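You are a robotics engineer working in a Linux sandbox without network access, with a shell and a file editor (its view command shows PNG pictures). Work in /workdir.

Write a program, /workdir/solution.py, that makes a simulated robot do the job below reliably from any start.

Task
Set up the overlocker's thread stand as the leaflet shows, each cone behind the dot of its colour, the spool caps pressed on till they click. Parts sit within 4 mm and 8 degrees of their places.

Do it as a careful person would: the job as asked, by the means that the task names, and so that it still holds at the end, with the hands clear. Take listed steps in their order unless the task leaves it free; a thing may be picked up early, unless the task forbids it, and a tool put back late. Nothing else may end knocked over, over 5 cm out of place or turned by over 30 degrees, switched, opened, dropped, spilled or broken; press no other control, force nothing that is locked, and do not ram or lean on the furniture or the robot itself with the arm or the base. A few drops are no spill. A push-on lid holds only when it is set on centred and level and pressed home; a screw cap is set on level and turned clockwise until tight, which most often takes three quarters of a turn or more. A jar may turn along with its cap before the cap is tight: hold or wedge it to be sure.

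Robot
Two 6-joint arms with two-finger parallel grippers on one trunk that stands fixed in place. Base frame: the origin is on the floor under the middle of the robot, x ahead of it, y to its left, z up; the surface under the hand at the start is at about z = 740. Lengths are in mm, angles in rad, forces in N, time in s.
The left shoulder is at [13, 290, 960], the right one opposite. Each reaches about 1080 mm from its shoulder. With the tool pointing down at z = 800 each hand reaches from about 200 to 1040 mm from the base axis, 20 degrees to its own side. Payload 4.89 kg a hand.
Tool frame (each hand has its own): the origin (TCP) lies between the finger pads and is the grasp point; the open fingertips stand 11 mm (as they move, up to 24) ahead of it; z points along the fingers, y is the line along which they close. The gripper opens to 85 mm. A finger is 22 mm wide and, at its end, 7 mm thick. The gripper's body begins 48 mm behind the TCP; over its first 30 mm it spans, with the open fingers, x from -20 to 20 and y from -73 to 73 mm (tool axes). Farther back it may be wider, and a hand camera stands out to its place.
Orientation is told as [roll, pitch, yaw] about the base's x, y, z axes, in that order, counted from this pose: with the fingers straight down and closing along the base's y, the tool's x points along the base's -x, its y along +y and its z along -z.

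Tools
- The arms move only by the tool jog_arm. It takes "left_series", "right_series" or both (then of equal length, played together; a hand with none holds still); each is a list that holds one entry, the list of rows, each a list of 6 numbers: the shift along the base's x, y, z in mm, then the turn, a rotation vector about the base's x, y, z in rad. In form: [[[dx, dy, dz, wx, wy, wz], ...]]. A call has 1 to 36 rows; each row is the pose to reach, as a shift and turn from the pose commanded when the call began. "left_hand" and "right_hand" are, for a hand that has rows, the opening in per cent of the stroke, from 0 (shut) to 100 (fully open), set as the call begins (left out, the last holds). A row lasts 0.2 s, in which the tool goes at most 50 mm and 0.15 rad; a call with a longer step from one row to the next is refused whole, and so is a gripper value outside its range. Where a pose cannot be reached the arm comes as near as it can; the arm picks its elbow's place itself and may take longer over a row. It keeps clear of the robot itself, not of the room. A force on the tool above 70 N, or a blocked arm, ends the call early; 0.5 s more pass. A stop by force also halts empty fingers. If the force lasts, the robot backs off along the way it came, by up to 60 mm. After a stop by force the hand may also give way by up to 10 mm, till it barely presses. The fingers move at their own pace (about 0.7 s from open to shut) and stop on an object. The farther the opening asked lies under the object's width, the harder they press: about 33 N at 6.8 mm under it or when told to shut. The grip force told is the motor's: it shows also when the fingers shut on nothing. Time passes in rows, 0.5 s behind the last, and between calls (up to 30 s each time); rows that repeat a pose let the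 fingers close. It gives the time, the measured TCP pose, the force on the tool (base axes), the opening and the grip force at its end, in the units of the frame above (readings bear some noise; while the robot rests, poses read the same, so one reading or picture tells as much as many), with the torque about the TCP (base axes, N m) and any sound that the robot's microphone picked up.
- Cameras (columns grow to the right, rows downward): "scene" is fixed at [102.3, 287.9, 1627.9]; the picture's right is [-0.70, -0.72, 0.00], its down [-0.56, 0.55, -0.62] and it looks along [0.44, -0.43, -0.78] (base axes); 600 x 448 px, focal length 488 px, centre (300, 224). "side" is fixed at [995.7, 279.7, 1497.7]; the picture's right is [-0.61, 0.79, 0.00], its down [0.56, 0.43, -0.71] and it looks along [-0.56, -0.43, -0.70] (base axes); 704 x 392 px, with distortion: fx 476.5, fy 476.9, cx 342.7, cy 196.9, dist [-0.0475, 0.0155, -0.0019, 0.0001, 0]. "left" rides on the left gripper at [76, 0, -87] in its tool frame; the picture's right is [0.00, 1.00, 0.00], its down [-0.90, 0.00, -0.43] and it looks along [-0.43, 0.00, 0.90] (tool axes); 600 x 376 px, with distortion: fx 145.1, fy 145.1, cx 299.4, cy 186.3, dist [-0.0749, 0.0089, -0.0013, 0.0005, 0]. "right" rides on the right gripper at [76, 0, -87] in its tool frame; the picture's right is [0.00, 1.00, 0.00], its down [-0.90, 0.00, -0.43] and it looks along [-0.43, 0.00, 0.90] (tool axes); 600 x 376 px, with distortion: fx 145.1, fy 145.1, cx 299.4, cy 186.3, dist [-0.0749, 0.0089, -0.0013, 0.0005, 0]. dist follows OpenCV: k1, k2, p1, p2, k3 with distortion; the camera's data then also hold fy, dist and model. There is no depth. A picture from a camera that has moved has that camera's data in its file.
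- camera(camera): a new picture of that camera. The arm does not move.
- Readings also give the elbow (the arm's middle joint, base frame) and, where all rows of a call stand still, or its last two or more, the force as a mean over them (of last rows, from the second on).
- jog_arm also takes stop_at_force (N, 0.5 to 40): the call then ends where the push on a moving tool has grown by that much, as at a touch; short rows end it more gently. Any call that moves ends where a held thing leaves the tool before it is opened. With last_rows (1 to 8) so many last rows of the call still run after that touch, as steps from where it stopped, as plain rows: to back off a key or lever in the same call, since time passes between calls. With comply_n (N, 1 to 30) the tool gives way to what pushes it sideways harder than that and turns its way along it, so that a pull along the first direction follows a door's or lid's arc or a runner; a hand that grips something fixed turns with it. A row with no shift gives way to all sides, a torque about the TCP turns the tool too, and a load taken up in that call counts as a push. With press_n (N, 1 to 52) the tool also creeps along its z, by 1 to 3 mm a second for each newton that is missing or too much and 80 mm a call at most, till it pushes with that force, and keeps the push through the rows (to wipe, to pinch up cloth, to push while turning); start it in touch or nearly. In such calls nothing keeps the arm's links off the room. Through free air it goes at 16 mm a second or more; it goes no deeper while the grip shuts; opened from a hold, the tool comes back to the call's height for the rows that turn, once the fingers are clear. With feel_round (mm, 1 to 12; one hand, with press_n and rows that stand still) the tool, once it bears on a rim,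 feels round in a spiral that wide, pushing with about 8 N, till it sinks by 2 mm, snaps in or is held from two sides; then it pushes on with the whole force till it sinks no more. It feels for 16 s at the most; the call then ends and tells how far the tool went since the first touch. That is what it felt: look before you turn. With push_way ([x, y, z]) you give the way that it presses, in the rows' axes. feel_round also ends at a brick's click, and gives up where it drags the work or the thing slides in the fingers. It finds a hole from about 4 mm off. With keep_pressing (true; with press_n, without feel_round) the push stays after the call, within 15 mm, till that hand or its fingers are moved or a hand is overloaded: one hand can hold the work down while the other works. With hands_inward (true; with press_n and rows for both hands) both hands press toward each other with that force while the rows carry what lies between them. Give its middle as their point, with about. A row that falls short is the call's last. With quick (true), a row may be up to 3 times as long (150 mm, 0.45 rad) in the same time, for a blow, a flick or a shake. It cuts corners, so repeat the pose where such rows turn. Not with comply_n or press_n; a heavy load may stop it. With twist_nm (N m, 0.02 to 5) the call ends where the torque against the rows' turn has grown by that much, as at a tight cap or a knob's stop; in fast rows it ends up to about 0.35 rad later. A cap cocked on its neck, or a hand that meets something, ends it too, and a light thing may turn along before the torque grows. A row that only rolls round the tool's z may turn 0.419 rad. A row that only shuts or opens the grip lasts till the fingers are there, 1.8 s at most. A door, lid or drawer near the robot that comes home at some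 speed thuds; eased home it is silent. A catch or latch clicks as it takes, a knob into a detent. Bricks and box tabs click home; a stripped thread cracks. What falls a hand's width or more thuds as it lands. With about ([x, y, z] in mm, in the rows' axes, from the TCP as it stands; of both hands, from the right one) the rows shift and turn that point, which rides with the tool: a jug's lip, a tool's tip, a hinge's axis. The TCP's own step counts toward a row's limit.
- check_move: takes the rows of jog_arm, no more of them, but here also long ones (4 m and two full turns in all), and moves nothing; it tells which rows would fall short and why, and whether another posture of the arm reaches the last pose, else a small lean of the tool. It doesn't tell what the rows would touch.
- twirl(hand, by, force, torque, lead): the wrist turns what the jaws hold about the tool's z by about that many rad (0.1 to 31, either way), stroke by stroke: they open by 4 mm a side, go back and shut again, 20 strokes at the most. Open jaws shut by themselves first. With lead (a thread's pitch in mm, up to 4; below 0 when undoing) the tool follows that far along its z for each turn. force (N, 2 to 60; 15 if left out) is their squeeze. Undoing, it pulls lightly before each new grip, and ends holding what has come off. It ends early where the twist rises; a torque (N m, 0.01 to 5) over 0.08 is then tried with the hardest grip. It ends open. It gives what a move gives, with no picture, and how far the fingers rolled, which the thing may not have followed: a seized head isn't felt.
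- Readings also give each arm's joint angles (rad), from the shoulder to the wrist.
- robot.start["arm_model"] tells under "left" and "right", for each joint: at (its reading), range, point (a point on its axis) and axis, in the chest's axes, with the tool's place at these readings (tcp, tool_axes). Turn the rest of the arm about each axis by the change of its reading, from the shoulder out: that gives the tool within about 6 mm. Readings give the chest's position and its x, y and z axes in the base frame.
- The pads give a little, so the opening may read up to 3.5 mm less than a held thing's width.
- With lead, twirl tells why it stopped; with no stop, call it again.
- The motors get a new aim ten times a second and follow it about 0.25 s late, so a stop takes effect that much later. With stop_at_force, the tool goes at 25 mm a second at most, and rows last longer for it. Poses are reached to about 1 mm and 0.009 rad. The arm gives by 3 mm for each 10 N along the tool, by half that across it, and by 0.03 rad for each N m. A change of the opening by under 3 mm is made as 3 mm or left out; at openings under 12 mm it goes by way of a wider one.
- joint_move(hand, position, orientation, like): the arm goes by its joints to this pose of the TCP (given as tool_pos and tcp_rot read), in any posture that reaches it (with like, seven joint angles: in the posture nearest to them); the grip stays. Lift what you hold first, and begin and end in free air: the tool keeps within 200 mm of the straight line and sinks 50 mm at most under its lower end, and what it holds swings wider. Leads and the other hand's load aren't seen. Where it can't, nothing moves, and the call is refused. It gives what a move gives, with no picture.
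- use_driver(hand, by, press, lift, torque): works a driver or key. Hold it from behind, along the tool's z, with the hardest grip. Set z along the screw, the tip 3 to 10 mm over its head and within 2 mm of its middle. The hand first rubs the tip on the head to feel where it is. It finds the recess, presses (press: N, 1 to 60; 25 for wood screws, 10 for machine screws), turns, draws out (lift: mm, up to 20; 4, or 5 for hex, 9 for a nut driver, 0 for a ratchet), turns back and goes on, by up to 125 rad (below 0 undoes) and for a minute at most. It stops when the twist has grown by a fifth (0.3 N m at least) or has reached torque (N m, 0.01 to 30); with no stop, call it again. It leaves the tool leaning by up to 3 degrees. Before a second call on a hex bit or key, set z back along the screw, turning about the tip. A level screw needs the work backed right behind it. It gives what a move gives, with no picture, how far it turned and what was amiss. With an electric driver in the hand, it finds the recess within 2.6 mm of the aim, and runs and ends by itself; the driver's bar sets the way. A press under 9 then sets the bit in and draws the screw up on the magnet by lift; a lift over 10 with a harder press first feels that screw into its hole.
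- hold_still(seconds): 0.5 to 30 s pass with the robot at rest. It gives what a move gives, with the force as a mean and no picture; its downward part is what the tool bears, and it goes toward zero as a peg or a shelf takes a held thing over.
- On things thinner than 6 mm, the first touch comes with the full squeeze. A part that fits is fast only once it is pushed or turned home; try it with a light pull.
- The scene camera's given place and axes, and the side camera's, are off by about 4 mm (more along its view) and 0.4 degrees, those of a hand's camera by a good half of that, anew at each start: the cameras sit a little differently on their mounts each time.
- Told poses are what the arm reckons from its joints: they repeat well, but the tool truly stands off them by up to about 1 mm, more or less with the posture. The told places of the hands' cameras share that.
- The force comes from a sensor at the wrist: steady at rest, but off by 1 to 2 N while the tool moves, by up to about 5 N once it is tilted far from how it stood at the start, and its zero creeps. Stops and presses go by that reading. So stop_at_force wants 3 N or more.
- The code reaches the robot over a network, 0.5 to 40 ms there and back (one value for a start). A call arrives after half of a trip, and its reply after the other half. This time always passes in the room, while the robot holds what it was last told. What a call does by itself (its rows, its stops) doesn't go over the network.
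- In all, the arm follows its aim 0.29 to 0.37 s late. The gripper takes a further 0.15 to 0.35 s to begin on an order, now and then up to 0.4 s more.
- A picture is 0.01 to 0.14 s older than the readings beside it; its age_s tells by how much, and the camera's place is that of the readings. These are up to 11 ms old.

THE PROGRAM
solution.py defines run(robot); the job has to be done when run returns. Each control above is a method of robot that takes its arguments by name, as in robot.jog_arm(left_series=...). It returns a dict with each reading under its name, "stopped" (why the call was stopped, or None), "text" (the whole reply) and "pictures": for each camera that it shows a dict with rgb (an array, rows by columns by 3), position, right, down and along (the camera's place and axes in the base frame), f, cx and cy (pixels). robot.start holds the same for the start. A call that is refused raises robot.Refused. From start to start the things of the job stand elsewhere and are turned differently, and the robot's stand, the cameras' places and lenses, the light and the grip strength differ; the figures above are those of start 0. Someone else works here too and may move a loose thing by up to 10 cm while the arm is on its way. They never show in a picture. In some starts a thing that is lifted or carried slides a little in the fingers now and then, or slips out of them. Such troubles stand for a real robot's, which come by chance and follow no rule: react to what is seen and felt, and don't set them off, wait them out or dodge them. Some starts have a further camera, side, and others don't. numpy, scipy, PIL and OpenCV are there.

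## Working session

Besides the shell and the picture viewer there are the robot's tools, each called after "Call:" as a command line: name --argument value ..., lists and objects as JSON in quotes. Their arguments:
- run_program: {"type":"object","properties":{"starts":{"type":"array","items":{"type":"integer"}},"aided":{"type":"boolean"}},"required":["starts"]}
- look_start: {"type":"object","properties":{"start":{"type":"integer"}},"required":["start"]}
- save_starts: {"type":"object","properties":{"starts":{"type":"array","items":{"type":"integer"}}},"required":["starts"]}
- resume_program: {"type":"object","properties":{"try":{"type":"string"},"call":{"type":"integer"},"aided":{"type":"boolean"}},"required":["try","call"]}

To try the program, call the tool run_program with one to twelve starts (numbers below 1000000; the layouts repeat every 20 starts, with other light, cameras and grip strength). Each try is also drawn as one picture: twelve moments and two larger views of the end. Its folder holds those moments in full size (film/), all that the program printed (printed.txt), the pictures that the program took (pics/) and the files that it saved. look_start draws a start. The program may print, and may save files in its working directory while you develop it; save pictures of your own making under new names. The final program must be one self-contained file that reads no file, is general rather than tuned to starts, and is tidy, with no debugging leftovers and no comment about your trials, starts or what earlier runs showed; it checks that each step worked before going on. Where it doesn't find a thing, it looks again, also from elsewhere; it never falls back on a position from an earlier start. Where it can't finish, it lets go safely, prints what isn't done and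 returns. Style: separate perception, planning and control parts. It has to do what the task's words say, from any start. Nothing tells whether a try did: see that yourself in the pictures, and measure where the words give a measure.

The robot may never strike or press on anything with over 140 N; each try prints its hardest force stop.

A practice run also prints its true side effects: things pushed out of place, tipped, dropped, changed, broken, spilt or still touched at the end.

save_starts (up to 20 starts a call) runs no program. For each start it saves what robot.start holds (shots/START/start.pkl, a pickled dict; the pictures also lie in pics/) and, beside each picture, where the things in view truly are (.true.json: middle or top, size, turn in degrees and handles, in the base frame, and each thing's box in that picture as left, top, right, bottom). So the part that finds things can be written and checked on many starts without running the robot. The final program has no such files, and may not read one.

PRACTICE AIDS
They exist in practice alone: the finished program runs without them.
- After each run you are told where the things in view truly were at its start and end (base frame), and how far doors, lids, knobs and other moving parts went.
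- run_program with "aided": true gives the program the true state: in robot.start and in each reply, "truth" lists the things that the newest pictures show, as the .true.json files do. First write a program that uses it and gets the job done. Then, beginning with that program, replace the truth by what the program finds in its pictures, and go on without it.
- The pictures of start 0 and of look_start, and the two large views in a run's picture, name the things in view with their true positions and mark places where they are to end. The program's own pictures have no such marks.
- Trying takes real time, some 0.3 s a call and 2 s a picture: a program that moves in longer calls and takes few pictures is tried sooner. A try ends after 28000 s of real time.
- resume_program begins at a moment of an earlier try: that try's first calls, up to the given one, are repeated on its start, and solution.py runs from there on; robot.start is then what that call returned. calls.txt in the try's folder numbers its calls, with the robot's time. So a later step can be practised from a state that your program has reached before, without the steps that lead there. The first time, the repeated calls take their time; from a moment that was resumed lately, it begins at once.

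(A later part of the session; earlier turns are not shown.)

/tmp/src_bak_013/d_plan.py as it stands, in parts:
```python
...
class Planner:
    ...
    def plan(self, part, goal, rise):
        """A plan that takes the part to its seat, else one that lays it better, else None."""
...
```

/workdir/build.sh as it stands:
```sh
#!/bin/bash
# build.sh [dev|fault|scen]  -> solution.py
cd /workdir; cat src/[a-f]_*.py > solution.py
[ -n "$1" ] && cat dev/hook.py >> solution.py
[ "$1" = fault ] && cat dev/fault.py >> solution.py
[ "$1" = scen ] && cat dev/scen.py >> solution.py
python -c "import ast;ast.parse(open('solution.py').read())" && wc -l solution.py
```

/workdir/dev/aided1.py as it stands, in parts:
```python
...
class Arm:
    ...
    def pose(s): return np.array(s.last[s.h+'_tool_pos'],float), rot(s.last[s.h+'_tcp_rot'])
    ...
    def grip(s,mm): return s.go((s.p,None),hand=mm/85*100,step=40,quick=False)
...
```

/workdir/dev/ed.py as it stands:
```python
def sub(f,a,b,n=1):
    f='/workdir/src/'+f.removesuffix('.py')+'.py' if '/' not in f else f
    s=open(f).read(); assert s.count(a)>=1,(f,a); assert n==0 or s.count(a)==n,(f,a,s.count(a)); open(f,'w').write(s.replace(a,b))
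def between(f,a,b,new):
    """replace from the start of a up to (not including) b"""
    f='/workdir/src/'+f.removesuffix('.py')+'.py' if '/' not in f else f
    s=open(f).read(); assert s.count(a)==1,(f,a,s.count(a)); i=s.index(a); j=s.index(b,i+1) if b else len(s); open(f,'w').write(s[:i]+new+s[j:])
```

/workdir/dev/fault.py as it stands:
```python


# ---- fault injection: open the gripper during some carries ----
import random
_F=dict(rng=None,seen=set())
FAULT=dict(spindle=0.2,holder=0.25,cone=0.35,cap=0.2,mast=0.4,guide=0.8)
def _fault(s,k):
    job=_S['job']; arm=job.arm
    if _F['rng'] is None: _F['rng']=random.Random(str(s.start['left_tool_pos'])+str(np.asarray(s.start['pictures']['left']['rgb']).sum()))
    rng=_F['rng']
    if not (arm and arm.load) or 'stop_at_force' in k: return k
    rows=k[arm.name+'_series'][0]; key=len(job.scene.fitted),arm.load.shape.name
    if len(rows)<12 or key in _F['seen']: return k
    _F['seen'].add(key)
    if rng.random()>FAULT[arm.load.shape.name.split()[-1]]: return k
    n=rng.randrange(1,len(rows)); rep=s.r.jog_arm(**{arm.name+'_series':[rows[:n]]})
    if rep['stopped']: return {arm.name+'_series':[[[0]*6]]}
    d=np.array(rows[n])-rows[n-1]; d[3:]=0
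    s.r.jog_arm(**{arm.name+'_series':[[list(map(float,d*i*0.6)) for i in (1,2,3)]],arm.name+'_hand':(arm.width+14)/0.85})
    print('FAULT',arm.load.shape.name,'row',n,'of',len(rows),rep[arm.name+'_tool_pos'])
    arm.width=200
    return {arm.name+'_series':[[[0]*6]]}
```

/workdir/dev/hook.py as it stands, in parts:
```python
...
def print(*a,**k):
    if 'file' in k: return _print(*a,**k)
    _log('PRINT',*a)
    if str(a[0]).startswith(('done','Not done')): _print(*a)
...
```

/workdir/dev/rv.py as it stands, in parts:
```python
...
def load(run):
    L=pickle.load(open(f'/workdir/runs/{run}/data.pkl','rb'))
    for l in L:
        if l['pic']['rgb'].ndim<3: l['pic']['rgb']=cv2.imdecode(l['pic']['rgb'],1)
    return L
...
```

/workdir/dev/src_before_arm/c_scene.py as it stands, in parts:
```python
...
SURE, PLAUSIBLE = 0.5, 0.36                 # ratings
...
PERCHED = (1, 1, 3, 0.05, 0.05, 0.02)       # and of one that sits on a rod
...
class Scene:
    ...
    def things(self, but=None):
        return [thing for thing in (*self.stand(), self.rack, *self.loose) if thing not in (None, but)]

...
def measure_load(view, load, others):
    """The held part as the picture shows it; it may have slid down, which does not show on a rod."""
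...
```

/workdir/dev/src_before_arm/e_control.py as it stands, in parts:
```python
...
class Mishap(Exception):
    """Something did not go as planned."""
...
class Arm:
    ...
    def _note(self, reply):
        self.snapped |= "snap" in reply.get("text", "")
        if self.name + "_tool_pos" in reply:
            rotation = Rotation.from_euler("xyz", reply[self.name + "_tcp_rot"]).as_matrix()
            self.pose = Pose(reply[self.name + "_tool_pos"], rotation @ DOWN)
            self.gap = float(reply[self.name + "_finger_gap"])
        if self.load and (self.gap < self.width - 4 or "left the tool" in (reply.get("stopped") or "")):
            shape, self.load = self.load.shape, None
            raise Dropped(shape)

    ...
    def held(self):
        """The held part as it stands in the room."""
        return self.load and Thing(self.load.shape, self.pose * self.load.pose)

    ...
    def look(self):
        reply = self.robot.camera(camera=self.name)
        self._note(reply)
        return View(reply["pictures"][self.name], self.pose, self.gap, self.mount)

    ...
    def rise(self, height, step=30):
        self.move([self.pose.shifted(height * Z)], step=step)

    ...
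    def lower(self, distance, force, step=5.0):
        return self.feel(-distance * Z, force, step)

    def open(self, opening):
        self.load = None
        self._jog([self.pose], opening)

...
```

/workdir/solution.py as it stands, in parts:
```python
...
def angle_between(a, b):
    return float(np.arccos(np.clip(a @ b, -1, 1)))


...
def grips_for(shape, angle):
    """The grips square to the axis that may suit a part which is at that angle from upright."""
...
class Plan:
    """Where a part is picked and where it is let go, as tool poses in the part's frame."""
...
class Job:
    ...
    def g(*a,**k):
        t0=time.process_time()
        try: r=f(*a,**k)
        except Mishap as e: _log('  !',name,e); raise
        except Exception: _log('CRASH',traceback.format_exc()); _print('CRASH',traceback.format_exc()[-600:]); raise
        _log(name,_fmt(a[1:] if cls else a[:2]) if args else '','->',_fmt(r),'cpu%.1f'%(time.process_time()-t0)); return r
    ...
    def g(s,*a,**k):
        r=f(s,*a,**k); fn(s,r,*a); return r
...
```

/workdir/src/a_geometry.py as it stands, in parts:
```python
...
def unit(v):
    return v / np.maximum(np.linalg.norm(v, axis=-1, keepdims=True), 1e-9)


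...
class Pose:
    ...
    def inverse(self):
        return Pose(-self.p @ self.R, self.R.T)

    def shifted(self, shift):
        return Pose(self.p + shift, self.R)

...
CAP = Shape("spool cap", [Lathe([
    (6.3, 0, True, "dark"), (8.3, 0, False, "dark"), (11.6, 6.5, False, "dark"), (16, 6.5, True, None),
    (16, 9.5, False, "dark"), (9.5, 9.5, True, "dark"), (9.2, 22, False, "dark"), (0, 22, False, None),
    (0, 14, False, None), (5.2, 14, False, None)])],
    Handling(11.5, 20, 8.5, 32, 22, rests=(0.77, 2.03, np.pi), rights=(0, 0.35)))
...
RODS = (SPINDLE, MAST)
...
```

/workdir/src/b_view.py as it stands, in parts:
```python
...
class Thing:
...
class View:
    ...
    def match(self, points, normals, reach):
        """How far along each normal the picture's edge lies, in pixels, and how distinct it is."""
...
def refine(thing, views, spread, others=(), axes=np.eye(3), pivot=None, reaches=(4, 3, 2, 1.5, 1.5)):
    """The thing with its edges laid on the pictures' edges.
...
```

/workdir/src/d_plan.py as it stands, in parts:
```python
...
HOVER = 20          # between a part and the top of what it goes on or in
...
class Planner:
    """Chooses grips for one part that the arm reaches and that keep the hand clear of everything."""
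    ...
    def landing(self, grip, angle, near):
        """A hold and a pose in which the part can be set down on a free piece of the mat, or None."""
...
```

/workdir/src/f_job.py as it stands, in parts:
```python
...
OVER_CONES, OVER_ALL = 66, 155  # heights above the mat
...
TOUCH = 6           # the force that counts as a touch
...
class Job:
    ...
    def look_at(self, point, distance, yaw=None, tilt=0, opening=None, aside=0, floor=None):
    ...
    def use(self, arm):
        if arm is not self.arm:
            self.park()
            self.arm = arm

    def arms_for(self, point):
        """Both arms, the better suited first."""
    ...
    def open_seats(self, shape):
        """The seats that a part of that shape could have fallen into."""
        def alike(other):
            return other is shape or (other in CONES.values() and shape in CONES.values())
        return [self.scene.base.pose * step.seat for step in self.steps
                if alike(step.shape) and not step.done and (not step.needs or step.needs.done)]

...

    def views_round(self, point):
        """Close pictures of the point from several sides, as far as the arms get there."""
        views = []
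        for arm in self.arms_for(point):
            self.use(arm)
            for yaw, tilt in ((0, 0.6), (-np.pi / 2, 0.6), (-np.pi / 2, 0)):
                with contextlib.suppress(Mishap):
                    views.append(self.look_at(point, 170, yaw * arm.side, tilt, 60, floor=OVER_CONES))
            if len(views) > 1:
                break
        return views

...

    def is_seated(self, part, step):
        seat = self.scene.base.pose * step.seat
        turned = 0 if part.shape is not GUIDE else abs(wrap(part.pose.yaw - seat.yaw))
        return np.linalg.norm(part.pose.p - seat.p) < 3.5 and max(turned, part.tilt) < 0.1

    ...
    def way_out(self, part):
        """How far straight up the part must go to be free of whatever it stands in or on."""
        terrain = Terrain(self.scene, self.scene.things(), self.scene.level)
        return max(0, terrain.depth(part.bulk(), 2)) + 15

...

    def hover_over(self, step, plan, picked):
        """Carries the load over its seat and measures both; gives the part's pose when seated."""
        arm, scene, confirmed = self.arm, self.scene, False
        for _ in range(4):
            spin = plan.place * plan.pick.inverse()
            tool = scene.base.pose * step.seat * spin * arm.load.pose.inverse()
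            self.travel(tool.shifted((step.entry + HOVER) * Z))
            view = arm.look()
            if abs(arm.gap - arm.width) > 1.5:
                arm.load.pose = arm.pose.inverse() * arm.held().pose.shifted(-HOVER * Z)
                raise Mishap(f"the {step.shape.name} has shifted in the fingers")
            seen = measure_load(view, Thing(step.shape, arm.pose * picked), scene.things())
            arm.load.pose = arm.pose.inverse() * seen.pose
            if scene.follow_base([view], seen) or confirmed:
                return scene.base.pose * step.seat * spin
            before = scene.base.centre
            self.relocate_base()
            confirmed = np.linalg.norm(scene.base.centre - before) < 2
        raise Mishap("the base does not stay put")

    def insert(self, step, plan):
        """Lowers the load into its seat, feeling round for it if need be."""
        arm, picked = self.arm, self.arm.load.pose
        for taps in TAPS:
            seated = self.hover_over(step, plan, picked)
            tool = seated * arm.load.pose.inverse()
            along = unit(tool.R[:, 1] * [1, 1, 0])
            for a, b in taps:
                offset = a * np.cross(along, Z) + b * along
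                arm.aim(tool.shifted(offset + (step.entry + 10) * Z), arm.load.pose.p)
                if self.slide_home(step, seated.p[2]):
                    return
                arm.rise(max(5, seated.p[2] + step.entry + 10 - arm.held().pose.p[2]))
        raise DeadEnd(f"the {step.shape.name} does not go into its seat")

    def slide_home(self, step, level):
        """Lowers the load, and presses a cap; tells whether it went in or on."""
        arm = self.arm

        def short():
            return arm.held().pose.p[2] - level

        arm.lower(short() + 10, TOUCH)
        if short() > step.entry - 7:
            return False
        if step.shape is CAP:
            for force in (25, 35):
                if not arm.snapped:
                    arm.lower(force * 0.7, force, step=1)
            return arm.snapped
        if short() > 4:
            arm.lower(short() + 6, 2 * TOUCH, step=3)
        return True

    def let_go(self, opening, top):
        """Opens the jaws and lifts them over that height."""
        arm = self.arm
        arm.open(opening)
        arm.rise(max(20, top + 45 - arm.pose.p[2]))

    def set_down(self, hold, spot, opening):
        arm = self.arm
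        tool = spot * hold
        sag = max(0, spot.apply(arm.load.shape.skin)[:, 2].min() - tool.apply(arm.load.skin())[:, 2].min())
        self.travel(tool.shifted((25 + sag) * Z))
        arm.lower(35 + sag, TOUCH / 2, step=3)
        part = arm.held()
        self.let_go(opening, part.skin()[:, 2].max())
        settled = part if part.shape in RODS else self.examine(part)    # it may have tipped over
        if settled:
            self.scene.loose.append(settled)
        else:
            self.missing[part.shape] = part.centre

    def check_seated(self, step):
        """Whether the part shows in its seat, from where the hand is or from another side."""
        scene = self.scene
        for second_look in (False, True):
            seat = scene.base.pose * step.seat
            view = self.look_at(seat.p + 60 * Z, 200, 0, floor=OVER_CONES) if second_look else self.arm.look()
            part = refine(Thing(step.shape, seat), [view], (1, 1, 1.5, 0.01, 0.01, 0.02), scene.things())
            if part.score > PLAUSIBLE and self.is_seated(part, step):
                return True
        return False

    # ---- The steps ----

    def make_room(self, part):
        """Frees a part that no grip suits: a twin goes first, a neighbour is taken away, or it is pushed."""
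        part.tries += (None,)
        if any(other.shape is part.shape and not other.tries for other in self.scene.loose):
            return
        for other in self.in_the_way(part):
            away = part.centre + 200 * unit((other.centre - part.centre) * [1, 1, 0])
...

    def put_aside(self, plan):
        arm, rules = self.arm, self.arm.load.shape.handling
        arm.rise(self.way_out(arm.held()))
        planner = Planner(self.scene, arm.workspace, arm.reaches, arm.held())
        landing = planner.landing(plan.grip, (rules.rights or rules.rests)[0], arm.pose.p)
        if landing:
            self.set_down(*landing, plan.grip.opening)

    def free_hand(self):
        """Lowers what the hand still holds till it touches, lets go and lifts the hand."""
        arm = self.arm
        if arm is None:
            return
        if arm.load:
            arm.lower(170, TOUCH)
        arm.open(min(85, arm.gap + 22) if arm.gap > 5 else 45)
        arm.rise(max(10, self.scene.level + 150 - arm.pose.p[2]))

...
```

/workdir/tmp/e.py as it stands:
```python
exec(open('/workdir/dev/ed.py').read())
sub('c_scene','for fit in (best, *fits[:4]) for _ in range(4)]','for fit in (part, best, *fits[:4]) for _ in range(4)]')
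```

```bash
cd /workdir; rm -rf dev/src_before_seat; cp -r src dev/src_before_seat; python - <<'E'
exec(open('dev/ed.py').read())
sub('e_control','''            self.gap = float(reply[self.name + "_finger_gap"])
''','''            self.gap = float(reply[self.name + "_finger_gap"])
            self.force = np.array(reply[self.name + "_wrist_force"], float)
''')
between('f_job','    def views_round(self, point):','    def is_seated(self, part, step):','''    def views_round(self, match):
        """Close pictures of the match from several sides, as far as the arms get there."""
        views = []
        self.scene.loose.append(match)      # the hand keeps clear of it meanwhile
        try:
            for arm in self.arms_for(match.centre):
                self.use(arm)
                for yaw, tilt in ((0, 0.6), (-np.pi / 2, 0.6), (-np.pi / 2, 0)):
                    with contextlib.suppress(Mishap):
                        views.append(self.look_at(match.centre, 170, yaw * arm.side, tilt, 60, 0, OVER_CONES))
                if len(views) > 1:
                    break
        finally:
            self.scene.loose.remove(match)
        return views

    def examine(self, match):
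        """Looks at a match from several sides; gives the part if it is real."""
        views = self.views_round(match)
        part = views and self.scene.examine(match, views, self.open_seats(match.shape))
        return part if part and part.plausible else None

''')
sub('f_job','''    def hover_over(self, step, plan, picked):
''','''    def distrust_hold(self):
        """Takes the load to hang lower than it was thought to; gives the mishap to raise."""
        arm = self.arm
        arm.load.pose = arm.pose.inverse() * arm.held().pose.shifted(-HOVER * Z)
        return Mishap(f"the {arm.load.shape.name} has shifted in the fingers")

    def hover_over(self, step, plan, picked):
''')
sub('f_job','''                arm.load.pose = arm.pose.inverse() * arm.held().pose.shifted(-HOVER * Z)
                raise Mishap(f"the {step.shape.name} has shifted in the fingers")
            seen = measure_load(view, Thing(step.shape, arm.pose * picked), scene.things())
            arm.load.pose = arm.pose.inverse() * seen.pose
''','''                raise self.distrust_hold()
            seen = measure_load(view, Thing(step.shape, arm.pose * picked), scene.things())
            arm.load = Thing(step.shape, arm.pose.inverse() * seen.pose, seen.score)
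''')
sub('f_job','''            tool = seated * arm.load.pose.inverse()
            along = unit(tool.R[:, 1] * [1, 1, 0])
''','''            tool, in_air = seated * arm.load.pose.inverse(), arm.force
            along = unit(tool.R[:, 1] * [1, 1, 0])
''')
sub('f_job','''arm.load.pose.p)
                if self.slide_home(''','''arm.load.pose.p)
                if np.linalg.norm(arm.force - in_air) > TOUCH and not arm.load.plausible:
                    raise self.distrust_hold()
                if self.slide_home(''')
sub('f_job','''        arm.lower(short() + 10, TOUCH)
        if short() > step.entry - 7:
''','''        if not arm.lower(short() + 10, TOUCH):
            raise self.distrust_hold()
        if short() > step.entry - 7:
''')
sub('f_job','''        settled = part if part.shape in RODS else self.examine(part)    # it may have tipped over
        if settled:
''','''        if part.shape in RODS:
            settled = part if part.tilt > 1.5 else None     # a steeper one topples
        else:
            settled = self.examine(part)                    # it may have tipped over
        if settled:
''')
between('f_job','    def check_seated(self, step):','    # ---- The steps ----','''    def check_seated(self, step, felt_seated):
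        """Whether the part shows in its seat: from above if it also felt so, or else from several sides."""
        part, others = Thing(step.shape, self.scene.base.pose * step.seat), self.scene.things()
        seen = refine(part, [self.arm.look()], (1, 1, 1.5, 0.01, 0.01, 0.02), others)
        if felt_seated and seen.score > SURE and self.is_seated(seen, step):
            return True
        views = self.views_round(part)
        seen = views and refine(part, views, PERCHED, others)
        return bool(seen) and seen.score > PLAUSIBLE and self.is_seated(seen, step)

''')
sub('f_job','''        seat = scene.base.pose * step.seat
        self.let_go(plan.grip.opening, seat.p[2] + max(step.shape.height, step.entry))
        if arm.snapped if step.shape is CAP else self.check_seated(step):
''','''        seat = scene.base.pose * step.seat
        felt_seated = arm.load and abs(arm.held().pose.p[2] - seat.p[2]) < 5
        self.let_go(plan.grip.opening, seat.p[2] + max(step.shape.height, step.entry))
        if arm.snapped if step.shape is CAP else self.check_seated(step, felt_seated):
''')
between('f_job','    def put_aside(self, plan):','    def free_hand(self):','''    def put_aside(self, plan):
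        """Sets the load down on the mat: upright or, if it is a rod, as flat as its grip allows."""
        arm = self.arm
        arm.rise(self.way_out(arm.held()))
        planner = Planner(self.scene, arm.workspace, arm.reaches, arm.held())
        for angle in arm.load.shape.handling.rights or (np.pi / 2, 1.25, 1, 0.75):
            if landing := planner.landing(plan.grip, angle, arm.pose.p):
                self.set_down(*landing, plan.grip.opening)
                return

''')
E
grep -n "views_round" src/*.py dev/*.py; cat > tmp/firstlower.py <<'E'
import glob,collections,numpy as np
C=collections.Counter()
for f in sorted(glob.glob('/workdir/runs/0[3-9]*_start*/log.txt')):
    L=open(f).read().split('\n')
    for i,l in enumerate(L):
        if ' slide_home ' in l and '->' in l:
            j=i-1
            while ' jog ' in L[j]: j-=1
            jogs=L[j+1:i]; name=l.split('[')[1].split(' at ')[0].split()[-1]
            C[name,any('stopped' in x for x in jogs)]+=1
            if name=='cap':
                k=[n for n,x in enumerate(jogs) if int(x.split()[3])>5]
                C['cap first',('stopped' in jogs[k[0]]) if k else None]+=1
                if k and 'stopped' not in jogs[k[0]]: print(f,jogs[k[0]][:150])
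print(C)
E
python tmp/firstlower.py | tail; cat dev/res.sh; grep -n "" runs/051_start2023/calls.txt | awk '{print}' | sed -n '118,135p' | cut -c1-150
```

```text
src/f_job.py:226:    def views_round(self, match):
src/f_job.py:244:        views = self.views_round(match)
src/f_job.py:444:        views = self.views_round(part)
/workdir/runs/051_start2023/log.txt 2630.2    jog r 7 [489.3, -5.3, 864.3] [0.003, 0.009, 1.557] F [-0.3, 1.9, -0.4] gap 19.7 
/workdir/runs/051_start2023/log.txt 2645.4    jog r 7 [489.0, -1.2, 864.2] [0.0, -0.002, 1.565] F [0.4, 1.8, -0.1] gap 19.7 
/workdir/runs/051_start2023/log.txt 2660.7    jog r 7 [489.2, -10.9, 864.7] [0.0, -0.002, 1.565] F [-0.1, 1.7, -0.4] gap 19.7 
/workdir/runs/051_start2023/log.txt 2677.4    jog r 7 [488.0, -1.8, 864.2] [0.004, 0.0, 1.566] F [-0.4, 1.7, 0.0] gap 19.7 
/workdir/runs/051_start2023/log.txt 2695.7    jog r 7 [490.5, -10.1, 864.6] [0.003, 0.0, 1.566] F [-0.7, 1.5, -0.2] gap 19.7 
/workdir/runs/051_start2023/log.txt 2714.0    jog r 7 [490.7, -2.3, 864.2] [-0.004, -0.005, 1.565] F [-0.5, 1.6, -0.1] gap 19.7 
/workdir/runs/051_start2023/log.txt 2729.2    jog r 7 [488.0, -10.2, 864.7] [0.004, 0.0, 1.557] F [-0.3, 2.1, -0.1] gap 19.7 
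/workdir/runs/051_start2023/log.txt 2744.5    jog r 7 [489.2, 0.2, 865.0] [0.0, 0.007, 1.566] F [-0.1, 1.7, -0.2] gap 19.7 
/workdir/runs/051_start2023/log.txt 2762.8    jog r 7 [489.0, -11.8, 864.5] [0.0, 0.007, 1.566] F [-0.7, 1.7, -0.3] gap 19.7 
Counter({('guide', True): 636, ('cap', True): 358, ('cap first', True): 356, ('holder', True): 255, ('spindle', True): 240, ('cone', True): 236, ('mast', True): 75, ('cap first', False): 54, ('cap', False): 52, ('spindle', False): 1})
#!/bin/bash
# res.sh run t0 [missing python list] [forget list]
cd /workdir; ./build.sh dev; echo "RUN,T0,MISSING,FORGET='$1',$2,${3:-[]},${4:-[]}" >> solution.py; cat dev/resume.py >> solution.py
grep " $2 s" runs/$1/calls.txt
118:118 217.1 s jog_arm
119:119 218.4 s jog_arm
120:120 220.0 s jog_arm
121:121 220.0 s camera
122:122 220.2 s check_move
123:123 224.3 s jog_arm
124:124 224.3 s camera
125:125 224.6 s check_move
126:126 224.6 s check_move
127:127 227.3 s jog_arm
128:128 227.4 s camera
129:129 229.0 s jog_arm
130:130 232.1 s jog_arm
131:131 232.2 s camera
132:132 233.8 s jog_arm
133:133 235.3 s jog_arm
134:134 240.5 s jog_arm
135:135 240.5 s camera
```

```bash
cd /workdir; python tmp/firstlower.py | grep -v 2023 | head; cat dev/resume.py
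```

```text
Counter({('guide', True): 636, ('cap', True): 358, ('cap first', True): 356, ('holder', True): 255, ('spindle', True): 240, ('cone', True): 236, ('mast', True): 75, ('cap first', False): 54, ('cap', False): 52, ('spindle', False): 1})


# ---- resume from a logged picture (dev) ----
def _restore(job):
    SH={s.name:s for s in [BASE,RACK,SPINDLE,HOLDER,CAP,MAST,GUIDE,*CONES.values()]}
    L=pickle.load(open(f'/workdir/runs/{RUN}/data.pkl','rb')); L=[l for l in L if l['clock']<=T0+.06]; l=L[-1]
    T=[Thing(SH[n],Pose(p,R)) for n,p,R in l['things']]; sc=Scene(T[0]); k=[t.shape for t in T].index(RACK)
    sc.fitted=[(t.shape,T[0].pose.inverse()*t.pose) for t in T[1:k]]; sc.rack=T[k]; sc.loose=T[k+1:]
    m=[x for x in open(f'/workdir/runs/{RUN}/log.txt') if 'stock mat@' in x][-1].split('[')[1].split(']')[0].split()
    sc.mat=Thing(MAT,Pose((float(m[0]),float(m[1]),sc.level-9))); sc.leaflet_x=sc.mat.pose.p[0]+180
    job.scene=sc; job.arm=getattr(job,l['h'])
    for x in L: getattr(job,x['h']).mount=Pose(*x['mount'])
    job.steps=steps_for(sc.base,COLOURS)
    for s in job.steps: s.done=any(sh is s.shape and np.linalg.norm(p.p-s.seat.p)<1 for sh,p in sc.fitted)
    job.missing.update({SH[n]:np.array(p,float) for n,p in MISSING})
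    for n in FORGET: job.forget([t for t in sc.loose if t.shape.name==n][-1])
Job.get_to_know_table=_restore
_Robot0=_Robot.__init__
def _init(s,r):
    _Robot0(s,r); s.start=dict(r.start)
    if 'left_tool_pos' not in s.start or 'right_tool_pos' not in s.start: s.start.update(r.hold_still(seconds=0.5))
    s.start.setdefault('chest position',[0,0,960])
    s.start.setdefault('arm_model',{n:dict(point=[[60,420*k,0]]) for n,k in (('left',1),('right',-1))})
_Robot.__init__=_init
```

```bash
cd /workdir; ./build.sh dev; grep -v " jog \| pic " runs/050_start614/log.txt | grep -A60 "FAULT thread guide" | cut -c1-330 | head -70
```

```text
2425 solution.py
951.0 PRINT FAULT thread guide row 13 of 21 [560.2, -56.2, 950.5]
956.4   ! attempt the thread guide slipped out of the fingers
956.4 PRINT thread guide at +0 mm along the base: the thread guide slipped out of the fingers
970.1 follow_base True base@[569.6 -60.1 760.9] ax[  0   0 100] s0.69 (err [-0.4 -0.1 -0.1] tilt 0)
970.1 find_strays  -> [] cpu16.9
998.9 follow_base True base@[569.  -59.9 760.6] ax[  0   0 100] s0.70 (err [-1.   0.1 -0.4] tilt 0)
998.9 find_strays  -> [thread guide@[ 374.6 -125.6  759.9] ax[ 98 -18   0] s0.21 (err [-171.4  -71.6  -90.1] tilt 0)] cpu16.5
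1030.3 follow_base True base@[569.9 -59.6 760.9] ax[  0   0 100] s0.69 (err [-0.1  0.4 -0.1] tilt 0)
1030.3 find_strays  -> [] cpu15.2
1059.7 examine  -> thread guide@[ 365.4 -125.9  744.2] ax[ 99  -1 -11] s0.31 (err [-182.7  -71.9 -143.7] tilt 0) cpu25.8
1059.7 locate [thread guide] -> thread guide@[ 365.4 -125.9  744.2] ax[ 99  -1 -11] s0.31 (err [-182.7  -71.9 -143.7] tilt 0) cpu76.9
1088.4 measure [thread guide@[ 364.8 -127.3  744.3] ax[100   0  -5] s0.35 (err [-182.2  -73.2 -143.7] tilt 0), [View], 4] -> True cpu0.2
1088.4 to_seat  -> None cpu0.0
1088.4 landing  -> None cpu0.6
1088.4 landing  -> None cpu0.3
1088.4 landing  -> None cpu0.2
1088.4 landing  -> None cpu0.2
1088.4 landing  -> None cpu0.2
1088.4 landing  -> None cpu0.2
1088.4    check right hand would fall short: row 4, 5, 6, 7, 8 (row 4: joint 6 at its end (1 is at the shoulder); short by 11.0 mm and 1.344 rad; another posture of the arm reaches the last pose)
1088.4 landing  -> None cpu0.2
1088.4 landing  -> None cpu0.3
1088.4 landing  -> None cpu0.2
1088.4 landing  -> None cpu0.2
1088.4 landing  -> None cpu0.3
1088.4 landing  -> None cpu0.2
1088.4    check right hand would fall short: row 4, 5, 6, 7, 8 (row 4: joint 6 at its end (1 is at the shoulder); short by 3.0 mm and 1.047 rad; another posture of the arm reaches the last pose)
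1088.4    check right hand would fall short: row 4, 5, 6, 7, 8 (row 4: joint 6 at its end (1 is at the shoulder); short by 11.0 mm and 1.344 rad; another posture of the arm reaches the last pose)
1088.4 landing  -> None cpu0.2
1088.4 landing  -> None cpu0.2
1088.4 landing  -> None cpu0.2
1088.4 landing  -> None cpu0.2
1088.4 landing  -> None cpu0.3
1088.4 landing  -> None cpu0.2
1088.4 landing  -> None cpu0.3
1088.4 landing  -> None cpu0.3
1088.4 landing  -> None cpu0.2
1088.4 landing  -> None cpu0.2
1088.4 landing  -> None cpu0.3
1088.4 landing  -> None cpu0.2
1088.4 landing  -> None cpu0.2
1088.4 landing  -> None cpu0.3
1088.4 landing  -> None cpu0.2
1088.4 to_mat  -> None cpu7.6
1111.0 measure [thread guide@[ 365.4 -127.2  744.3] ax[100   0  -5] s0.49 (err [-181.6  -73.1 -143.7] tilt 0), [View], 4] -> True cpu0.2
1111.0 to_seat  -> None cpu0.0
1111.0 landing  -> None cpu0.6
1111.0 landing  -> None cpu0.3
1111.0 landing  -> None cpu0.2
1111.0 landing  -> None cpu0.3
1111.0 landing  -> None cpu0.3
1111.0 landing  -> None cpu0.2
1111.0 landing  -> None cpu0.3
1111.0 landing  -> None cpu0.3
1111.0 landing  -> None cpu0.3
1111.0 landing  -> None cpu0.2
1111.0 landing  -> None cpu0.3
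1111.0 landing  -> None cpu0.2
1111.0 landing  -> None cpu0.2
1111.0 landing  -> None cpu0.3
1111.0 landing  -> None cpu0.2
```

Call:
run_program --starts '[2023]' --aided true

```text
start 2023: the program ran to its end; ended at 839 s after 500 calls; force stops 0; side effects: none; picture: runs/052_start2023/film.png
truly, at the start (base frame, mm): thread stand base middle [495.0, -40.0, 761.0], turned -90.0 degrees; spindle middle [545.0, 325.0, 797.0], turned -90.0 degrees; cone holder middle [290.0, -307.0, 762.0], turned -179.0 degrees; overlocker cone middle [345.0, 170.0, 782.0], turned -90.0 degrees; spindle middle [545.0, 280.0, 797.0], turned -90.0 degrees; cone holder middle [549.0, -389.0, 762.0], turned -147.0 degrees; overlocker cone middle [470.0, 249.0, 782.0], turned -5.0 degrees; spindle middle [545.0, 235.0, 797.0], turned -90.0 degrees; cone holder middle [368.0, -247.0, 762.0], turned -12.0 degrees; overlocker cone middle [445.0, 160.0, 782.0], turned -90.0 degrees; spindle middle [545.0, 190.0, 797.0], turned -90.0 degrees; cone holder middle [396.0, -399.0, 762.0], turned -123.0 degrees; overlocker cone middle [330.0, 243.0, 782.0], turned 18.0 degrees; square mast middle [545.0, 145.0, 824.0], turned -90.0 degrees; thread guide middle [364.0, 19.0, 759.0], turned -90.0 degrees; spool cap middle [500.0, -240.0, 760.0], turned -90.0 degrees
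truly, at the end (base frame, mm): thread stand base middle [495.0, -40.0, 761.0], turned -90.0 degrees; spindle middle [487.0, -136.0, 803.0], turned -90.0 degrees; cone holder middle [487.0, -71.0, 786.0], turned 172.0 degrees; overlocker cone middle [487.0, 57.0, 810.0], turned -90.0 degrees; spindle middle [487.0, -72.0, 803.0], turned -90.0 degrees; cone holder middle [487.0, -8.0, 786.0], turned -178.0 degrees; overlocker cone middle [487.0, -8.0, 810.0], turned -5.0 degrees; spindle middle [487.0, -8.0, 803.0], turned -74.0 degrees; cone holder middle [487.0, -136.0, 786.0], turned -63.0 degrees; overlocker cone middle [487.0, -72.0, 810.0], turned -90.0 degrees; spindle middle [487.0, 56.0, 803.0], turned -90.0 degrees; cone holder middle [487.0, 56.0, 786.0], turned -153.0 degrees; overlocker cone middle [488.0, -136.0, 810.0], turned 19.0 degrees; square mast middle [531.0, -40.0, 830.0], turned -90.0 degrees; thread guide middle [512.0, -41.0, 899.0], turned -90.0 degrees; spool cap middle [487.0, -136.0, 848.0], turned -120.0 degrees
done 18/18 clock 839 cpu 77 calls 500 pics 127 taps {}
```

```bash
cd /workdir; awk '$1>=235 && $1<=400' runs/052_start2023/log.txt | grep -v " pic " | cut -c1-230 | head -70; tail -30 runs/050_start614/log.txt | grep -v " jog \| pic " | cut -c1-200 | tail -8; grep -c . runs/050_start614/log.txt; grep "find_strays\|examine\|PRINT" runs/050_start614/log.txt | awk '$1>950' | cut -c1-200 | head -50
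```

```text
236.2    jog r 9 [395.8, -398.3, 820.5] [-0.002, 0.004, 1.571] F [-1.1, 0.3, 0.7] gap 44.0 
236.2 measure [cone holder@[ 395.8 -398.3  762.7] ax[  0   0 100] s0.83 (err [-0.2  0.7  0.7] tilt 0), [View, View], 1.50] -> True cpu0.1
239.0    jog r 9 [396.1, -398.2, 780.5] [-0.002, 0.002, 1.571] F [-0.3, -0.1, 0.3] gap 44.0 
239.0 measure [cone holder@[ 395.9 -398.4  762.5] ax[  0   0 100] s0.77 (err [-0.1  0.6  0.5] tilt 0), [View, View, View], 1.50] -> True cpu0.2
240.8    jog r 1 [396.1, -398.2, 780.5] [-0.002, 0.004, 1.571] F [0.0, -0.3, 0.4] gap 21.6 
242.2    jog r 3 [395.9, -398.2, 795.6] [-0.002, 0.002, 1.571] F [-0.3, -0.2, -0.2] gap 21.6 
242.2 pick [cone holder@[ 395.9 -398.4  762.5] ax[  0   0 100] s0.77 (err [ -0.1   0.6 -14.5] tilt 0), Plan lean 0.00 above True w 22 give 3.5 spot None, View] -> None cpu0.5
250.2    jog r 36 [487.5, 54.8, 902.5] [-0.002, -0.002, 1.049] F [-0.3, -0.2, 0.3] gap 21.6 
251.1    jog r 1 [487.1, 54.2, 902.9] [0.002, 0.005, 1.049] F [-0.4, 0.2, 0.4] gap 21.6 
251.1 measure_load [View, cone holder@[487.   54.  884.9] ax[  0   0 100] s0.00 (err [1.  0.  0.9] tilt 0)] -> cone holder@[486.9  54.1 884.7] ax[  0   0 100] s0.56 (err [0.9 0.1 0.7] tilt 0) cpu0.0
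251.1 follow_base True base@[494.6 -39.7 761.6] ax[  0   0 100] s0.89 (err [-0.4  0.3  0.6] tilt 0)
252.8    jog r 4 [486.3, 57.2, 892.6] [-0.002, 0.002, 1.04] F [-1.0, 0.6, 0.6] gap 21.6 
254.3    jog r 4 [487.6, 56.1, 892.9] [-0.002, 0.0, 1.04] F [-0.4, 0.3, 0.5] gap 21.6 
255.9    jog r 4 [487.4, 56.5, 892.6] [0.002, 0.009, 1.04] F [-0.5, 0.4, 0.4] gap 21.6 
260.5    jog r 20 [487.4, 56.7, 804.5] [0.002, 0.009, 1.04] F [-0.9, 0.5, 1.4] gap 21.3 ["stopped in row 20 (right hand): the force on the tool changed by as much as was asked; the commanded pose now lies on the row's line, as far
260.5 slide_home [cone holder at +96 mm along the base, 773.49] -> True cpu0.0
260.5   short -0.2 cone holder@[487.1  56.5 786.3] ax[  1   0 100] s0.00 (err [0.1 0.5 0.3] tilt 0)
261.8    jog r 1 [487.4, 56.7, 804.4] [0.002, 0.009, 1.04] F [-0.9, 0.4, 0.2] gap 43.2 
263.5    jog r 5 [487.5, 56.8, 896.5] [0.002, 0.009, 1.04] F [-0.5, 0.0, 0.2] gap 43.2 
263.5 check_seated [cone holder at +96 mm along the base, True] -> True cpu0.1
263.5 attempt [cone holder at +96 mm along the base] -> True cpu1.3
263.5 locate [cone holder] -> cone holder@[ 549.  -389.8  763. ] ax[  0   0 100] s0.68 (err [-0.  -0.8  1. ] tilt 0) cpu0.0
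269.3    jog r 24 [549.4, -314.4, 849.5] [-0.002, 0.002, 1.569] F [-0.6, -0.1, 0.6] gap 43.2 
269.3 measure [cone holder@[ 548.8 -388.7  762.8] ax[  0   0 100] s0.78 (err [-0.2  0.3  0.8] tilt 0), [View], 4] -> True cpu0.1
269.3 to_seat  -> Plan lean 0.00 above True w 22 give 3.5 spot None cpu0.1
272.1    jog r 9 [548.4, -388.3, 820.1] [0.0, -0.002, 1.569] F [-0.6, 0.4, -0.1] gap 43.2 
272.1 measure [cone holder@[ 548.9 -388.7  763. ] ax[  0   0 100] s0.79 (err [-0.1  0.3  1. ] tilt 0), [View, View], 1.50] -> True cpu0.2
274.8    jog r 8 [548.3, -388.2, 780.9] [0.0, -0.002, 1.569] F [-0.3, -0.3, 0.6] gap 43.2 
274.8 measure [cone holder@[ 549.  -388.7  763. ] ax[  0   0 100] s0.75 (err [-0.   0.3  1. ] tilt 0), [View, View, View], 1.50] -> True cpu0.2
277.3    jog r 1 [548.3, -388.1, 781.0] [0.0, -0.002, 1.569] F [-0.3, -0.2, 0.8] gap 21.6 
278.6    jog r 3 [548.5, -388.1, 795.9] [0.0, -0.002, 1.569] F [-0.7, 0.0, 0.1] gap 21.3 
278.6 pick [cone holder@[ 549.  -388.7  763. ] ax[  0   0 100] s0.75 (err [  1.    0.3 -14. ] tilt 0), Plan lean 0.00 above True w 22 give 3.5 spot None, View] -> None cpu0.6
286.1    jog r 33 [487.0, -7.3, 902.6] [0.002, -0.003, 1.042] F [-0.6, -0.3, 0.1] gap 21.3 
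286.1 measure_load [View, cone holder@[486.7  -7.7 884.7] ax[  0   0 100] s0.00 (err [0.7 0.3 0.7] tilt 0)] -> cone holder@[486.7  -7.6 883.9] ax[  0   0 100] s0.59 (err [ 0.7  0.4 -0.1] tilt 0) cpu0.0
286.1 follow_base True base@[494.7 -39.9 761.4] ax[  0   0 100] s0.88 (err [-0.3  0.1  0.4] tilt 0)
287.7    jog r 4 [486.9, -7.2, 893.1] [0.002, -0.003, 1.042] F [-0.2, 0.2, 0.6] gap 21.3 
289.3    jog r 4 [487.3, -8.0, 893.0] [-0.005, 0.002, 1.042] F [-0.6, 0.4, 0.5] gap 21.3 
290.8    jog r 4 [487.1, -7.6, 893.3] [0.001, -0.004, 1.042] F [-0.6, 0.4, 0.0] gap 21.3 
295.4    jog r 20 [487.3, -6.9, 804.8] [0.001, -0.004, 1.042] F [-0.8, 0.3, 1.1] gap 21.3 ["stopped in row 20 (right hand): the force on the tool changed by as much as was asked; the commanded pose now lies on the row's line, as f
295.4 slide_home [cone holder at +32 mm along the base, 773.43] -> True cpu0.0
295.4   short -0.3 cone holder@[487.   -7.2 786.1] ax[  0   0 100] s0.00 (err [-0.   0.8  0.1] tilt 0)
296.9    jog r 1 [487.2, -6.9, 804.8] [0.001, -0.004, 1.042] F [-1.1, -0.1, 0.9] gap 43.2 
298.6    jog r 5 [487.4, -7.7, 896.7] [0.001, -0.004, 1.042] F [-0.7, -0.1, 0.6] gap 43.2 
298.6 check_seated [cone holder at +32 mm along the base, True] -> True cpu0.1
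298.6 attempt [cone holder at +32 mm along the base] -> True cpu1.2
298.6 locate [cone holder] -> cone holder@[ 289.8 -306.5  763.4] ax[  0   0 100] s0.72 (err [-0.2  0.5  1.4] tilt 0) cpu0.0
303.6    jog r 20 [327.0, -240.3, 849.4] [0.0, 0.002, 1.052] F [-0.5, 0.2, 1.5] gap 43.2 
303.6 measure [cone holder@[ 289.8 -306.3  762.8] ax[  0   0 100] s0.84 (err [-0.2  0.7  0.8] tilt 0), [View], 4] -> True cpu0.1
303.6    check right hand would fall short: row 4, 5 (row 4: the arm would meet the robot's body; short by 43.0 mm and 0.0 rad; no clear posture reaches the last pose from here; it does with the tool turned by [0.0, -0.262, 0.0] r
303.6    check right hand would fall short: row 4, 5 (row 4: the arm would meet the robot's body; short by 43.0 mm and 0.0 rad; no clear posture reaches the last pose from here; it does with the tool turned by [0.07, -0.262, 0.0] 
303.6    check right hand would fall short: row 4, 5 (row 4: the arm would meet the robot's body; short by 43.0 mm and 0.0 rad; no clear posture reaches the last pose from here; it does with the tool turned by [-0.07, -0.244, 0.0]
303.6    check right hand would fall short: row 5, 6 (row 5: the arm would meet the robot's body; short by 43.0 mm and 0.0 rad; no clear posture reaches the last pose from here; it does with the tool turned by [0.122, -0.227, 0.0]
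303.6 to_seat  -> Plan lean -0.20 above True w 22 give 3.5 spot None cpu0.1
306.6    jog r 9 [291.1, -304.3, 821.3] [0.002, 0.195, 1.302] F [-0.9, 0.3, 0.6] gap 43.2 
306.6 measure [cone holder@[ 290.  -306.4  762.5] ax[  0   0 100] s0.78 (err [-0.   0.6  0.5] tilt 0), [View, View], 1.50] -> True cpu0.1
309.1    jog r 8 [291.5, -304.4, 782.4] [0.002, 0.195, 1.302] F [-0.7, 0.5, 0.2] gap 43.2 
309.1 measure [cone holder@[ 289.9 -306.4  762.6] ax[  0   0 100] s0.73 (err [-0.1  0.6  0.6] tilt 0), [View, View, View], 1.50] -> True cpu0.2
310.9    jog r 1 [291.5, -304.3, 782.4] [0.002, 0.194, 1.302] F [-0.6, 0.5, 0.3] gap 20.8 
312.2    jog r 3 [291.1, -304.4, 798.0] [0.002, 0.194, 1.302] F [-0.7, 0.0, 0.3] gap 20.8 
312.2 pick [cone holder@[ 289.9 -306.4  762.6] ax[  0   0 100] s0.73 (err [ -0.1   0.6 -14.4] tilt 0), Plan lean -0.20 above True w 22 give 3.5 spot None, View] -> None cpu0.5
316.6    jog r 28 [408.3, -122.1, 854.8] [0.0, 0.196, 1.506] F [-0.2, 0.2, -0.1] gap 0.0 ['stopped in row 19 (right hand): the held thing left the tool; the commanded pose is now the measured one']
316.6   ! attempt the cone holder slipped out of the fingers
316.6 PRINT cone holder at -32 mm along the base: the cone holder slipped out of the fingers
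318.2    jog r 1 [408.6, -122.1, 855.2] [0.0, 0.196, 1.506] F [-0.7, 0.3, -0.2] gap 44.8 
319.5    jog r 3 [408.1, -122.4, 899.3] [0.0, 0.196, 1.506] F [-0.4, 0.1, -0.4] gap 44.8 
324.1    jog r 19 [504.3, -192.3, 926.8] [0.004, 0.0, 0.0] F [-0.5, 0.0, 0.2] gap 84.8 
327.2    jog r 11 [524.4, -51.3, 927.3] [-0.004, 0.0, 0.0] F [0.0, -0.1, 0.5] gap 84.8 
330.3    jog r 11 [404.5, -122.1, 926.1] [-0.004, 0.0, -0.002] F [-0.2, 0.3, 0.3] gap 84.8 
330.3 follow_base True base@[494.9 -40.1 761.6] ax[  0   0 100] s0.85 (err [-0.1 -0.1  0.6] tilt 0)
330.3 find_strays  -> [cone holder@[ 383.8 -140.8  762.8] ax[  0   0 100] s0.75 (err [-0.2  0.2  0.8] tilt 0), cone holder@[250.8 -44.1 754.7] ax[ 54  66 -52] s0.25 (err [-133.2   96.9   -7.3] tilt 0), cone holder@[ 240.3 -132.1  
2589.6 find_strays  -> [] cpu12.5
2616.4 follow_base True base@[568.9 -59.8 760.5] ax[  0   0 100] s0.70 (err [-1.1  0.2 -0.5] tilt 0)
2616.4 find_strays  -> [] cpu12.1
2616.4   ! locate no thread guide was found
2616.4   ! attempt no thread guide was found
2616.4 PRINT thread guide at +0 mm along the base: no thread guide was found
2635.1 PRINT Not done: thread guide at +0 mm along the base
2635.1 PRINT done 17/18 clock 2635 cpu 942 calls 1266 pics 303 taps {}
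1724
951.0 PRINT FAULT thread guide row 13 of 21 [560.2, -56.2, 950.5]
956.4 PRINT thread guide at +0 mm along the base: the thread guide slipped out of the fingers
970.1 find_strays  -> [] cpu16.9
998.9 find_strays  -> [thread guide@[ 374.6 -125.6  759.9] ax[ 98 -18   0] s0.21 (err [-171.4  -71.6  -90.1] tilt 0)] cpu16.5
1030.3 find_strays  -> [] cpu15.2
1059.7 examine  -> thread guide@[ 365.4 -125.9  744.2] ax[ 99  -1 -11] s0.31 (err [-182.7  -71.9 -143.7] tilt 0) cpu25.8
1152.8 find_strays  -> [thread guide@[370.3 167.8 759.7] ax[-99  13   0] s0.19 (err [-175.7  221.8  -90.3] tilt 0), thread guide@[ 367.4 -277.5  750.9] ax[100   0   0] s0.16 (err [-178.6 -223.5  -99.1
1178.0 find_strays  -> [thread guide@[377.3 -20.  758.6] ax[100   1  -9] s0.25 (err [-167.    34.7  -91.5] tilt 0), thread guide@[ 349.6 -120.4  756.6] ax[-95   0  31] s0.21 (err [-190.5  -66.4  -94.3
1209.2 find_strays  -> [] cpu15.1
1239.2 examine  -> thread guide@[367.7   0.8 758.1] ax[ 99   0 -13] s0.27 (err [-180.8   53.6 -129.6] tilt 0) cpu24.8
1331.8 find_strays  -> [thread guide@[ 346.8 -216.6  751. ] ax[-100    2    0] s0.20 (err [-199.2 -162.6  -99. ] tilt 0), thread guide@[ 367.8 -226.4  750.9] ax[100   0   0] s0.16 (err [-178.2 -172.4 
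1357.7 find_strays  -> [thread guide@[ 372.5 -121.4  751.1] ax[ 98 -17   0] s0.19 (err [-173.5  -67.4  -98.9] tilt 0)] cpu14.6
1387.2 find_strays  -> [] cpu13.0
1418.2 examine  -> thread guide@[ 346.  -204.2  750.6] ax[-100    0    0] s0.13 (err [-200.  -150.1  -99.4] tilt 0) cpu24.8
1458.8 examine  -> thread guide@[ 367.1 -122.2  758.4] ax[ 98   1 -18] s0.27 (err [-182.2  -64.9 -129.1] tilt 0) cpu24.4
1549.8 find_strays  -> [thread guide@[366.7 137.9 750.9] ax[100  -3   0] s0.26 (err [-179.3  191.9  -99.1] tilt 0), thread guide@[ 367.9 -284.4  750.9] ax[100   0   0] s0.16 (err [-178.1 -230.4  -99.1
1575.2 find_strays  -> [] cpu14.3
1604.6 find_strays  -> [] cpu14.6
1639.1 examine  -> thread guide@[365.7 131.5 751. ] ax[100   0  -7] s0.28 (err [-181.7  189.4 -136.6] tilt 0) cpu23.7
1727.5 find_strays  -> [thread guide@[346.2  -0.3 751.3] ax[-100    1    0] s0.15 (err [-199.8   53.7  -98.7] tilt 0)] cpu10.4
1751.7 find_strays  -> [] cpu11.0
1777.5 find_strays  -> [] cpu11.1
1810.3 examine  -> thread guide@[343.5   3.9 764.4] ax[-100    0   -6] s0.24 (err [-201.4   57.8 -123.6] tilt 0) cpu17.9
1839.7 find_strays  -> [] cpu10.0
1861.4 find_strays  -> [thread guide@[ 372.8 -331.7  753.5] ax[100  -2  -8] s0.23 (err [-171.7 -276.4  -96.6] tilt 0)] cpu11.9
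1887.6 find_strays  -> [thread guide@[ 374.7 -124.2  759.8] ax[ 98 -17   0] s0.20 (err [-171.2  -70.2  -90.2] tilt 0)] cpu10.9
1920.8 examine  -> thread guide@[ 364.2 -333.9  730.7] ax[ 99   0 -11] s0.32 (err [-183.8 -279.9 -157.1] tilt 0) cpu19.4
1970.2 PRINT thread guide at +0 mm along the base: no grip suits the thread guide
1982.7 find_strays  -> [thread guide@[ 346.3 -554.8  751. ] ax[-100    0    0] s0.29 (err [-199.7 -500.8  -99. ] tilt 0), thread guide@[ 369.  -208.9  751.1] ax[ 99 -14   0] s0.16 (err [-177.  -154.9 
2007.9 examine  -> thread guide@[ 356.1 -555.9  749.2] ax[-100    1    4] s0.23 (err [-190.7 -502.  -138.8] tilt 0) cpu21.7
2040.3 find_strays  -> [] cpu12.7
2068.0 find_strays  -> [thread guide@[ 382.4 -126.8  786.2] ax[ 99   1 -15] s0.16 (err [-160.7  -71.7  -64. ] tilt 0)] cpu11.3
2099.0 examine  -> thread guide@[ 368.1 -116.3  761.9] ax[ 99  -1 -13] s0.26 (err [-180.4  -64.  -125.9] tilt 0) cpu17.6
2156.1 PRINT thread guide at +0 mm along the base: no grip suits the thread guide
2169.7 find_strays  -> [] cpu10.7
2191.9 find_strays  -> [] cpu11.4
2218.1 find_strays  -> [thread guide@[ 374.7 -127.2  759.9] ax[ 98 -18   0] s0.18 (err [-171.3  -73.2  -90.1] tilt 0)] cpu11.6
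2250.2 examine  -> thread guide@[ 365.4 -126.6  743.8] ax[ 99   0 -11] s0.30 (err [-182.7  -72.6 -144.1] tilt 0) cpu18.8
2305.2 PRINT thread guide at +0 mm along the base: no grip suits the thread guide
2319.2 find_strays  -> [] cpu11.1
2341.8 find_strays  -> [] cpu11.4
2368.0 find_strays  -> [thread guide@[ 372.8 -117.6  751.1] ax[ 99 -17   0] s0.18 (err [-173.2  -63.6  -98.9] tilt 0)] cpu10.8
2399.5 examine  -> thread guide@[ 354.5 -121.6  752.6] ax[100   0   0] s0.16 (err [-191.5  -67.6  -97.4] tilt 0) cpu17.9
2428.3 find_strays  -> [] cpu9.5
2449.4 find_strays  -> [] cpu10.3
2473.9 find_strays  -> [] cpu10.1
2473.9 PRINT thread guide at +0 mm along the base: no thread guide was found
2494.9 find_strays  -> [] cpu9.6
2516.2 find_strays  -> [] cpu12.2
2542.7 find_strays  -> [] cpu12.4
```

```bash
cd /workdir; cat > dev/resume_held.py <<'E'


# ---- resume with a part in the hand (dev) ----
_restore0=_restore
def _restore_held(job):
    _restore0(job); arm=job.arm; part=job.scene.loose.pop()
    arm.load=Thing(part.shape,arm.pose.inverse()*part.pose); arm.width=arm.gap
    hold=arm.load.pose.inverse()
    grip=min((g for g in grips_for(part.shape,0) if g.from_above),key=lambda g:abs(angle_between(g.pose.axis,-Z)-angle_between(hold.axis,-Z)))
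    def once(name,value):
        def f(*a,**k): delattr(job,name); return value
        setattr(job,name,f)
    once('locate',part); once('prepare',(Plan(grip,hold,hold),None)); once('pick',None)
Job.get_to_know_table=_restore_held
E
dev/res.sh 051_start2023 240.5; cat dev/resume_held.py >> solution.py
```

```text
2425 solution.py
134 240.5 s jog_arm
135 240.5 s camera
```

Call:
resume_program --try "051_start2023" --call 134 --aided true

```text
start 2023: the program ran to its end; ended at 825 s after 356 calls; force stops 0; side effects: none; picture: runs/053_start2023/film.png
truly, at the start (base frame, mm): thread stand base middle [495.0, -40.0, 761.0], turned -90.0 degrees; spindle middle [545.0, 325.0, 797.0], turned -90.0 degrees; cone holder middle [290.0, -307.0, 762.0], turned -179.0 degrees; overlocker cone middle [345.0, 170.0, 782.0], turned -90.0 degrees; spindle middle [545.0, 280.0, 797.0], turned -90.0 degrees; cone holder middle [549.0, -389.0, 762.0], turned -147.0 degrees; overlocker cone middle [470.0, 249.0, 782.0], turned -5.0 degrees; spindle middle [545.0, 235.0, 797.0], turned -90.0 degrees; cone holder middle [368.0, -247.0, 762.0], turned -12.0 degrees; overlocker cone middle [445.0, 160.0, 782.0], turned -90.0 degrees; spindle middle [545.0, 190.0, 797.0], turned -90.0 degrees; cone holder middle [396.0, -399.0, 762.0], turned -123.0 degrees; overlocker cone middle [330.0, 243.0, 782.0], turned 18.0 degrees; square mast middle [545.0, 145.0, 824.0], turned -90.0 degrees; thread guide middle [364.0, 19.0, 759.0], turned -90.0 degrees; spool cap middle [500.0, -240.0, 760.0], turned -90.0 degrees
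truly, at the end (base frame, mm): thread stand base middle [495.0, -40.0, 761.0], turned -90.0 degrees; spindle middle [487.0, -136.0, 803.0], turned -76.0 degrees; cone holder middle [487.0, -72.0, 786.0], turned -159.0 degrees; overlocker cone middle [487.0, 57.0, 810.0], turned -90.0 degrees; spindle middle [487.0, -72.0, 803.0], turned -6.0 degrees; cone holder middle [487.0, -7.0, 786.0], turned -148.0 degrees; overlocker cone middle [487.0, -7.0, 810.0], turned -5.0 degrees; spindle middle [487.0, -8.0, 803.0], turned -8.0 degrees; cone holder middle [487.0, -136.0, 786.0], turned -12.0 degrees; overlocker cone middle [487.0, -72.0, 810.0], turned -90.0 degrees; spindle middle [487.0, 56.0, 803.0], turned -90.0 degrees; cone holder middle [487.0, 56.0, 786.0], turned -89.0 degrees; overlocker cone middle [487.0, -136.0, 810.0], turned 18.0 degrees; square mast middle [531.0, -40.0, 830.0], turned -90.0 degrees; thread guide middle [512.0, -40.0, 899.0], turned -90.0 degrees; spool cap middle [487.0, -136.0, 848.0], turned -105.0 degrees
done 18/18 clock 825 cpu 29 calls 356 pics 84 taps {'spool cap': 2}
```

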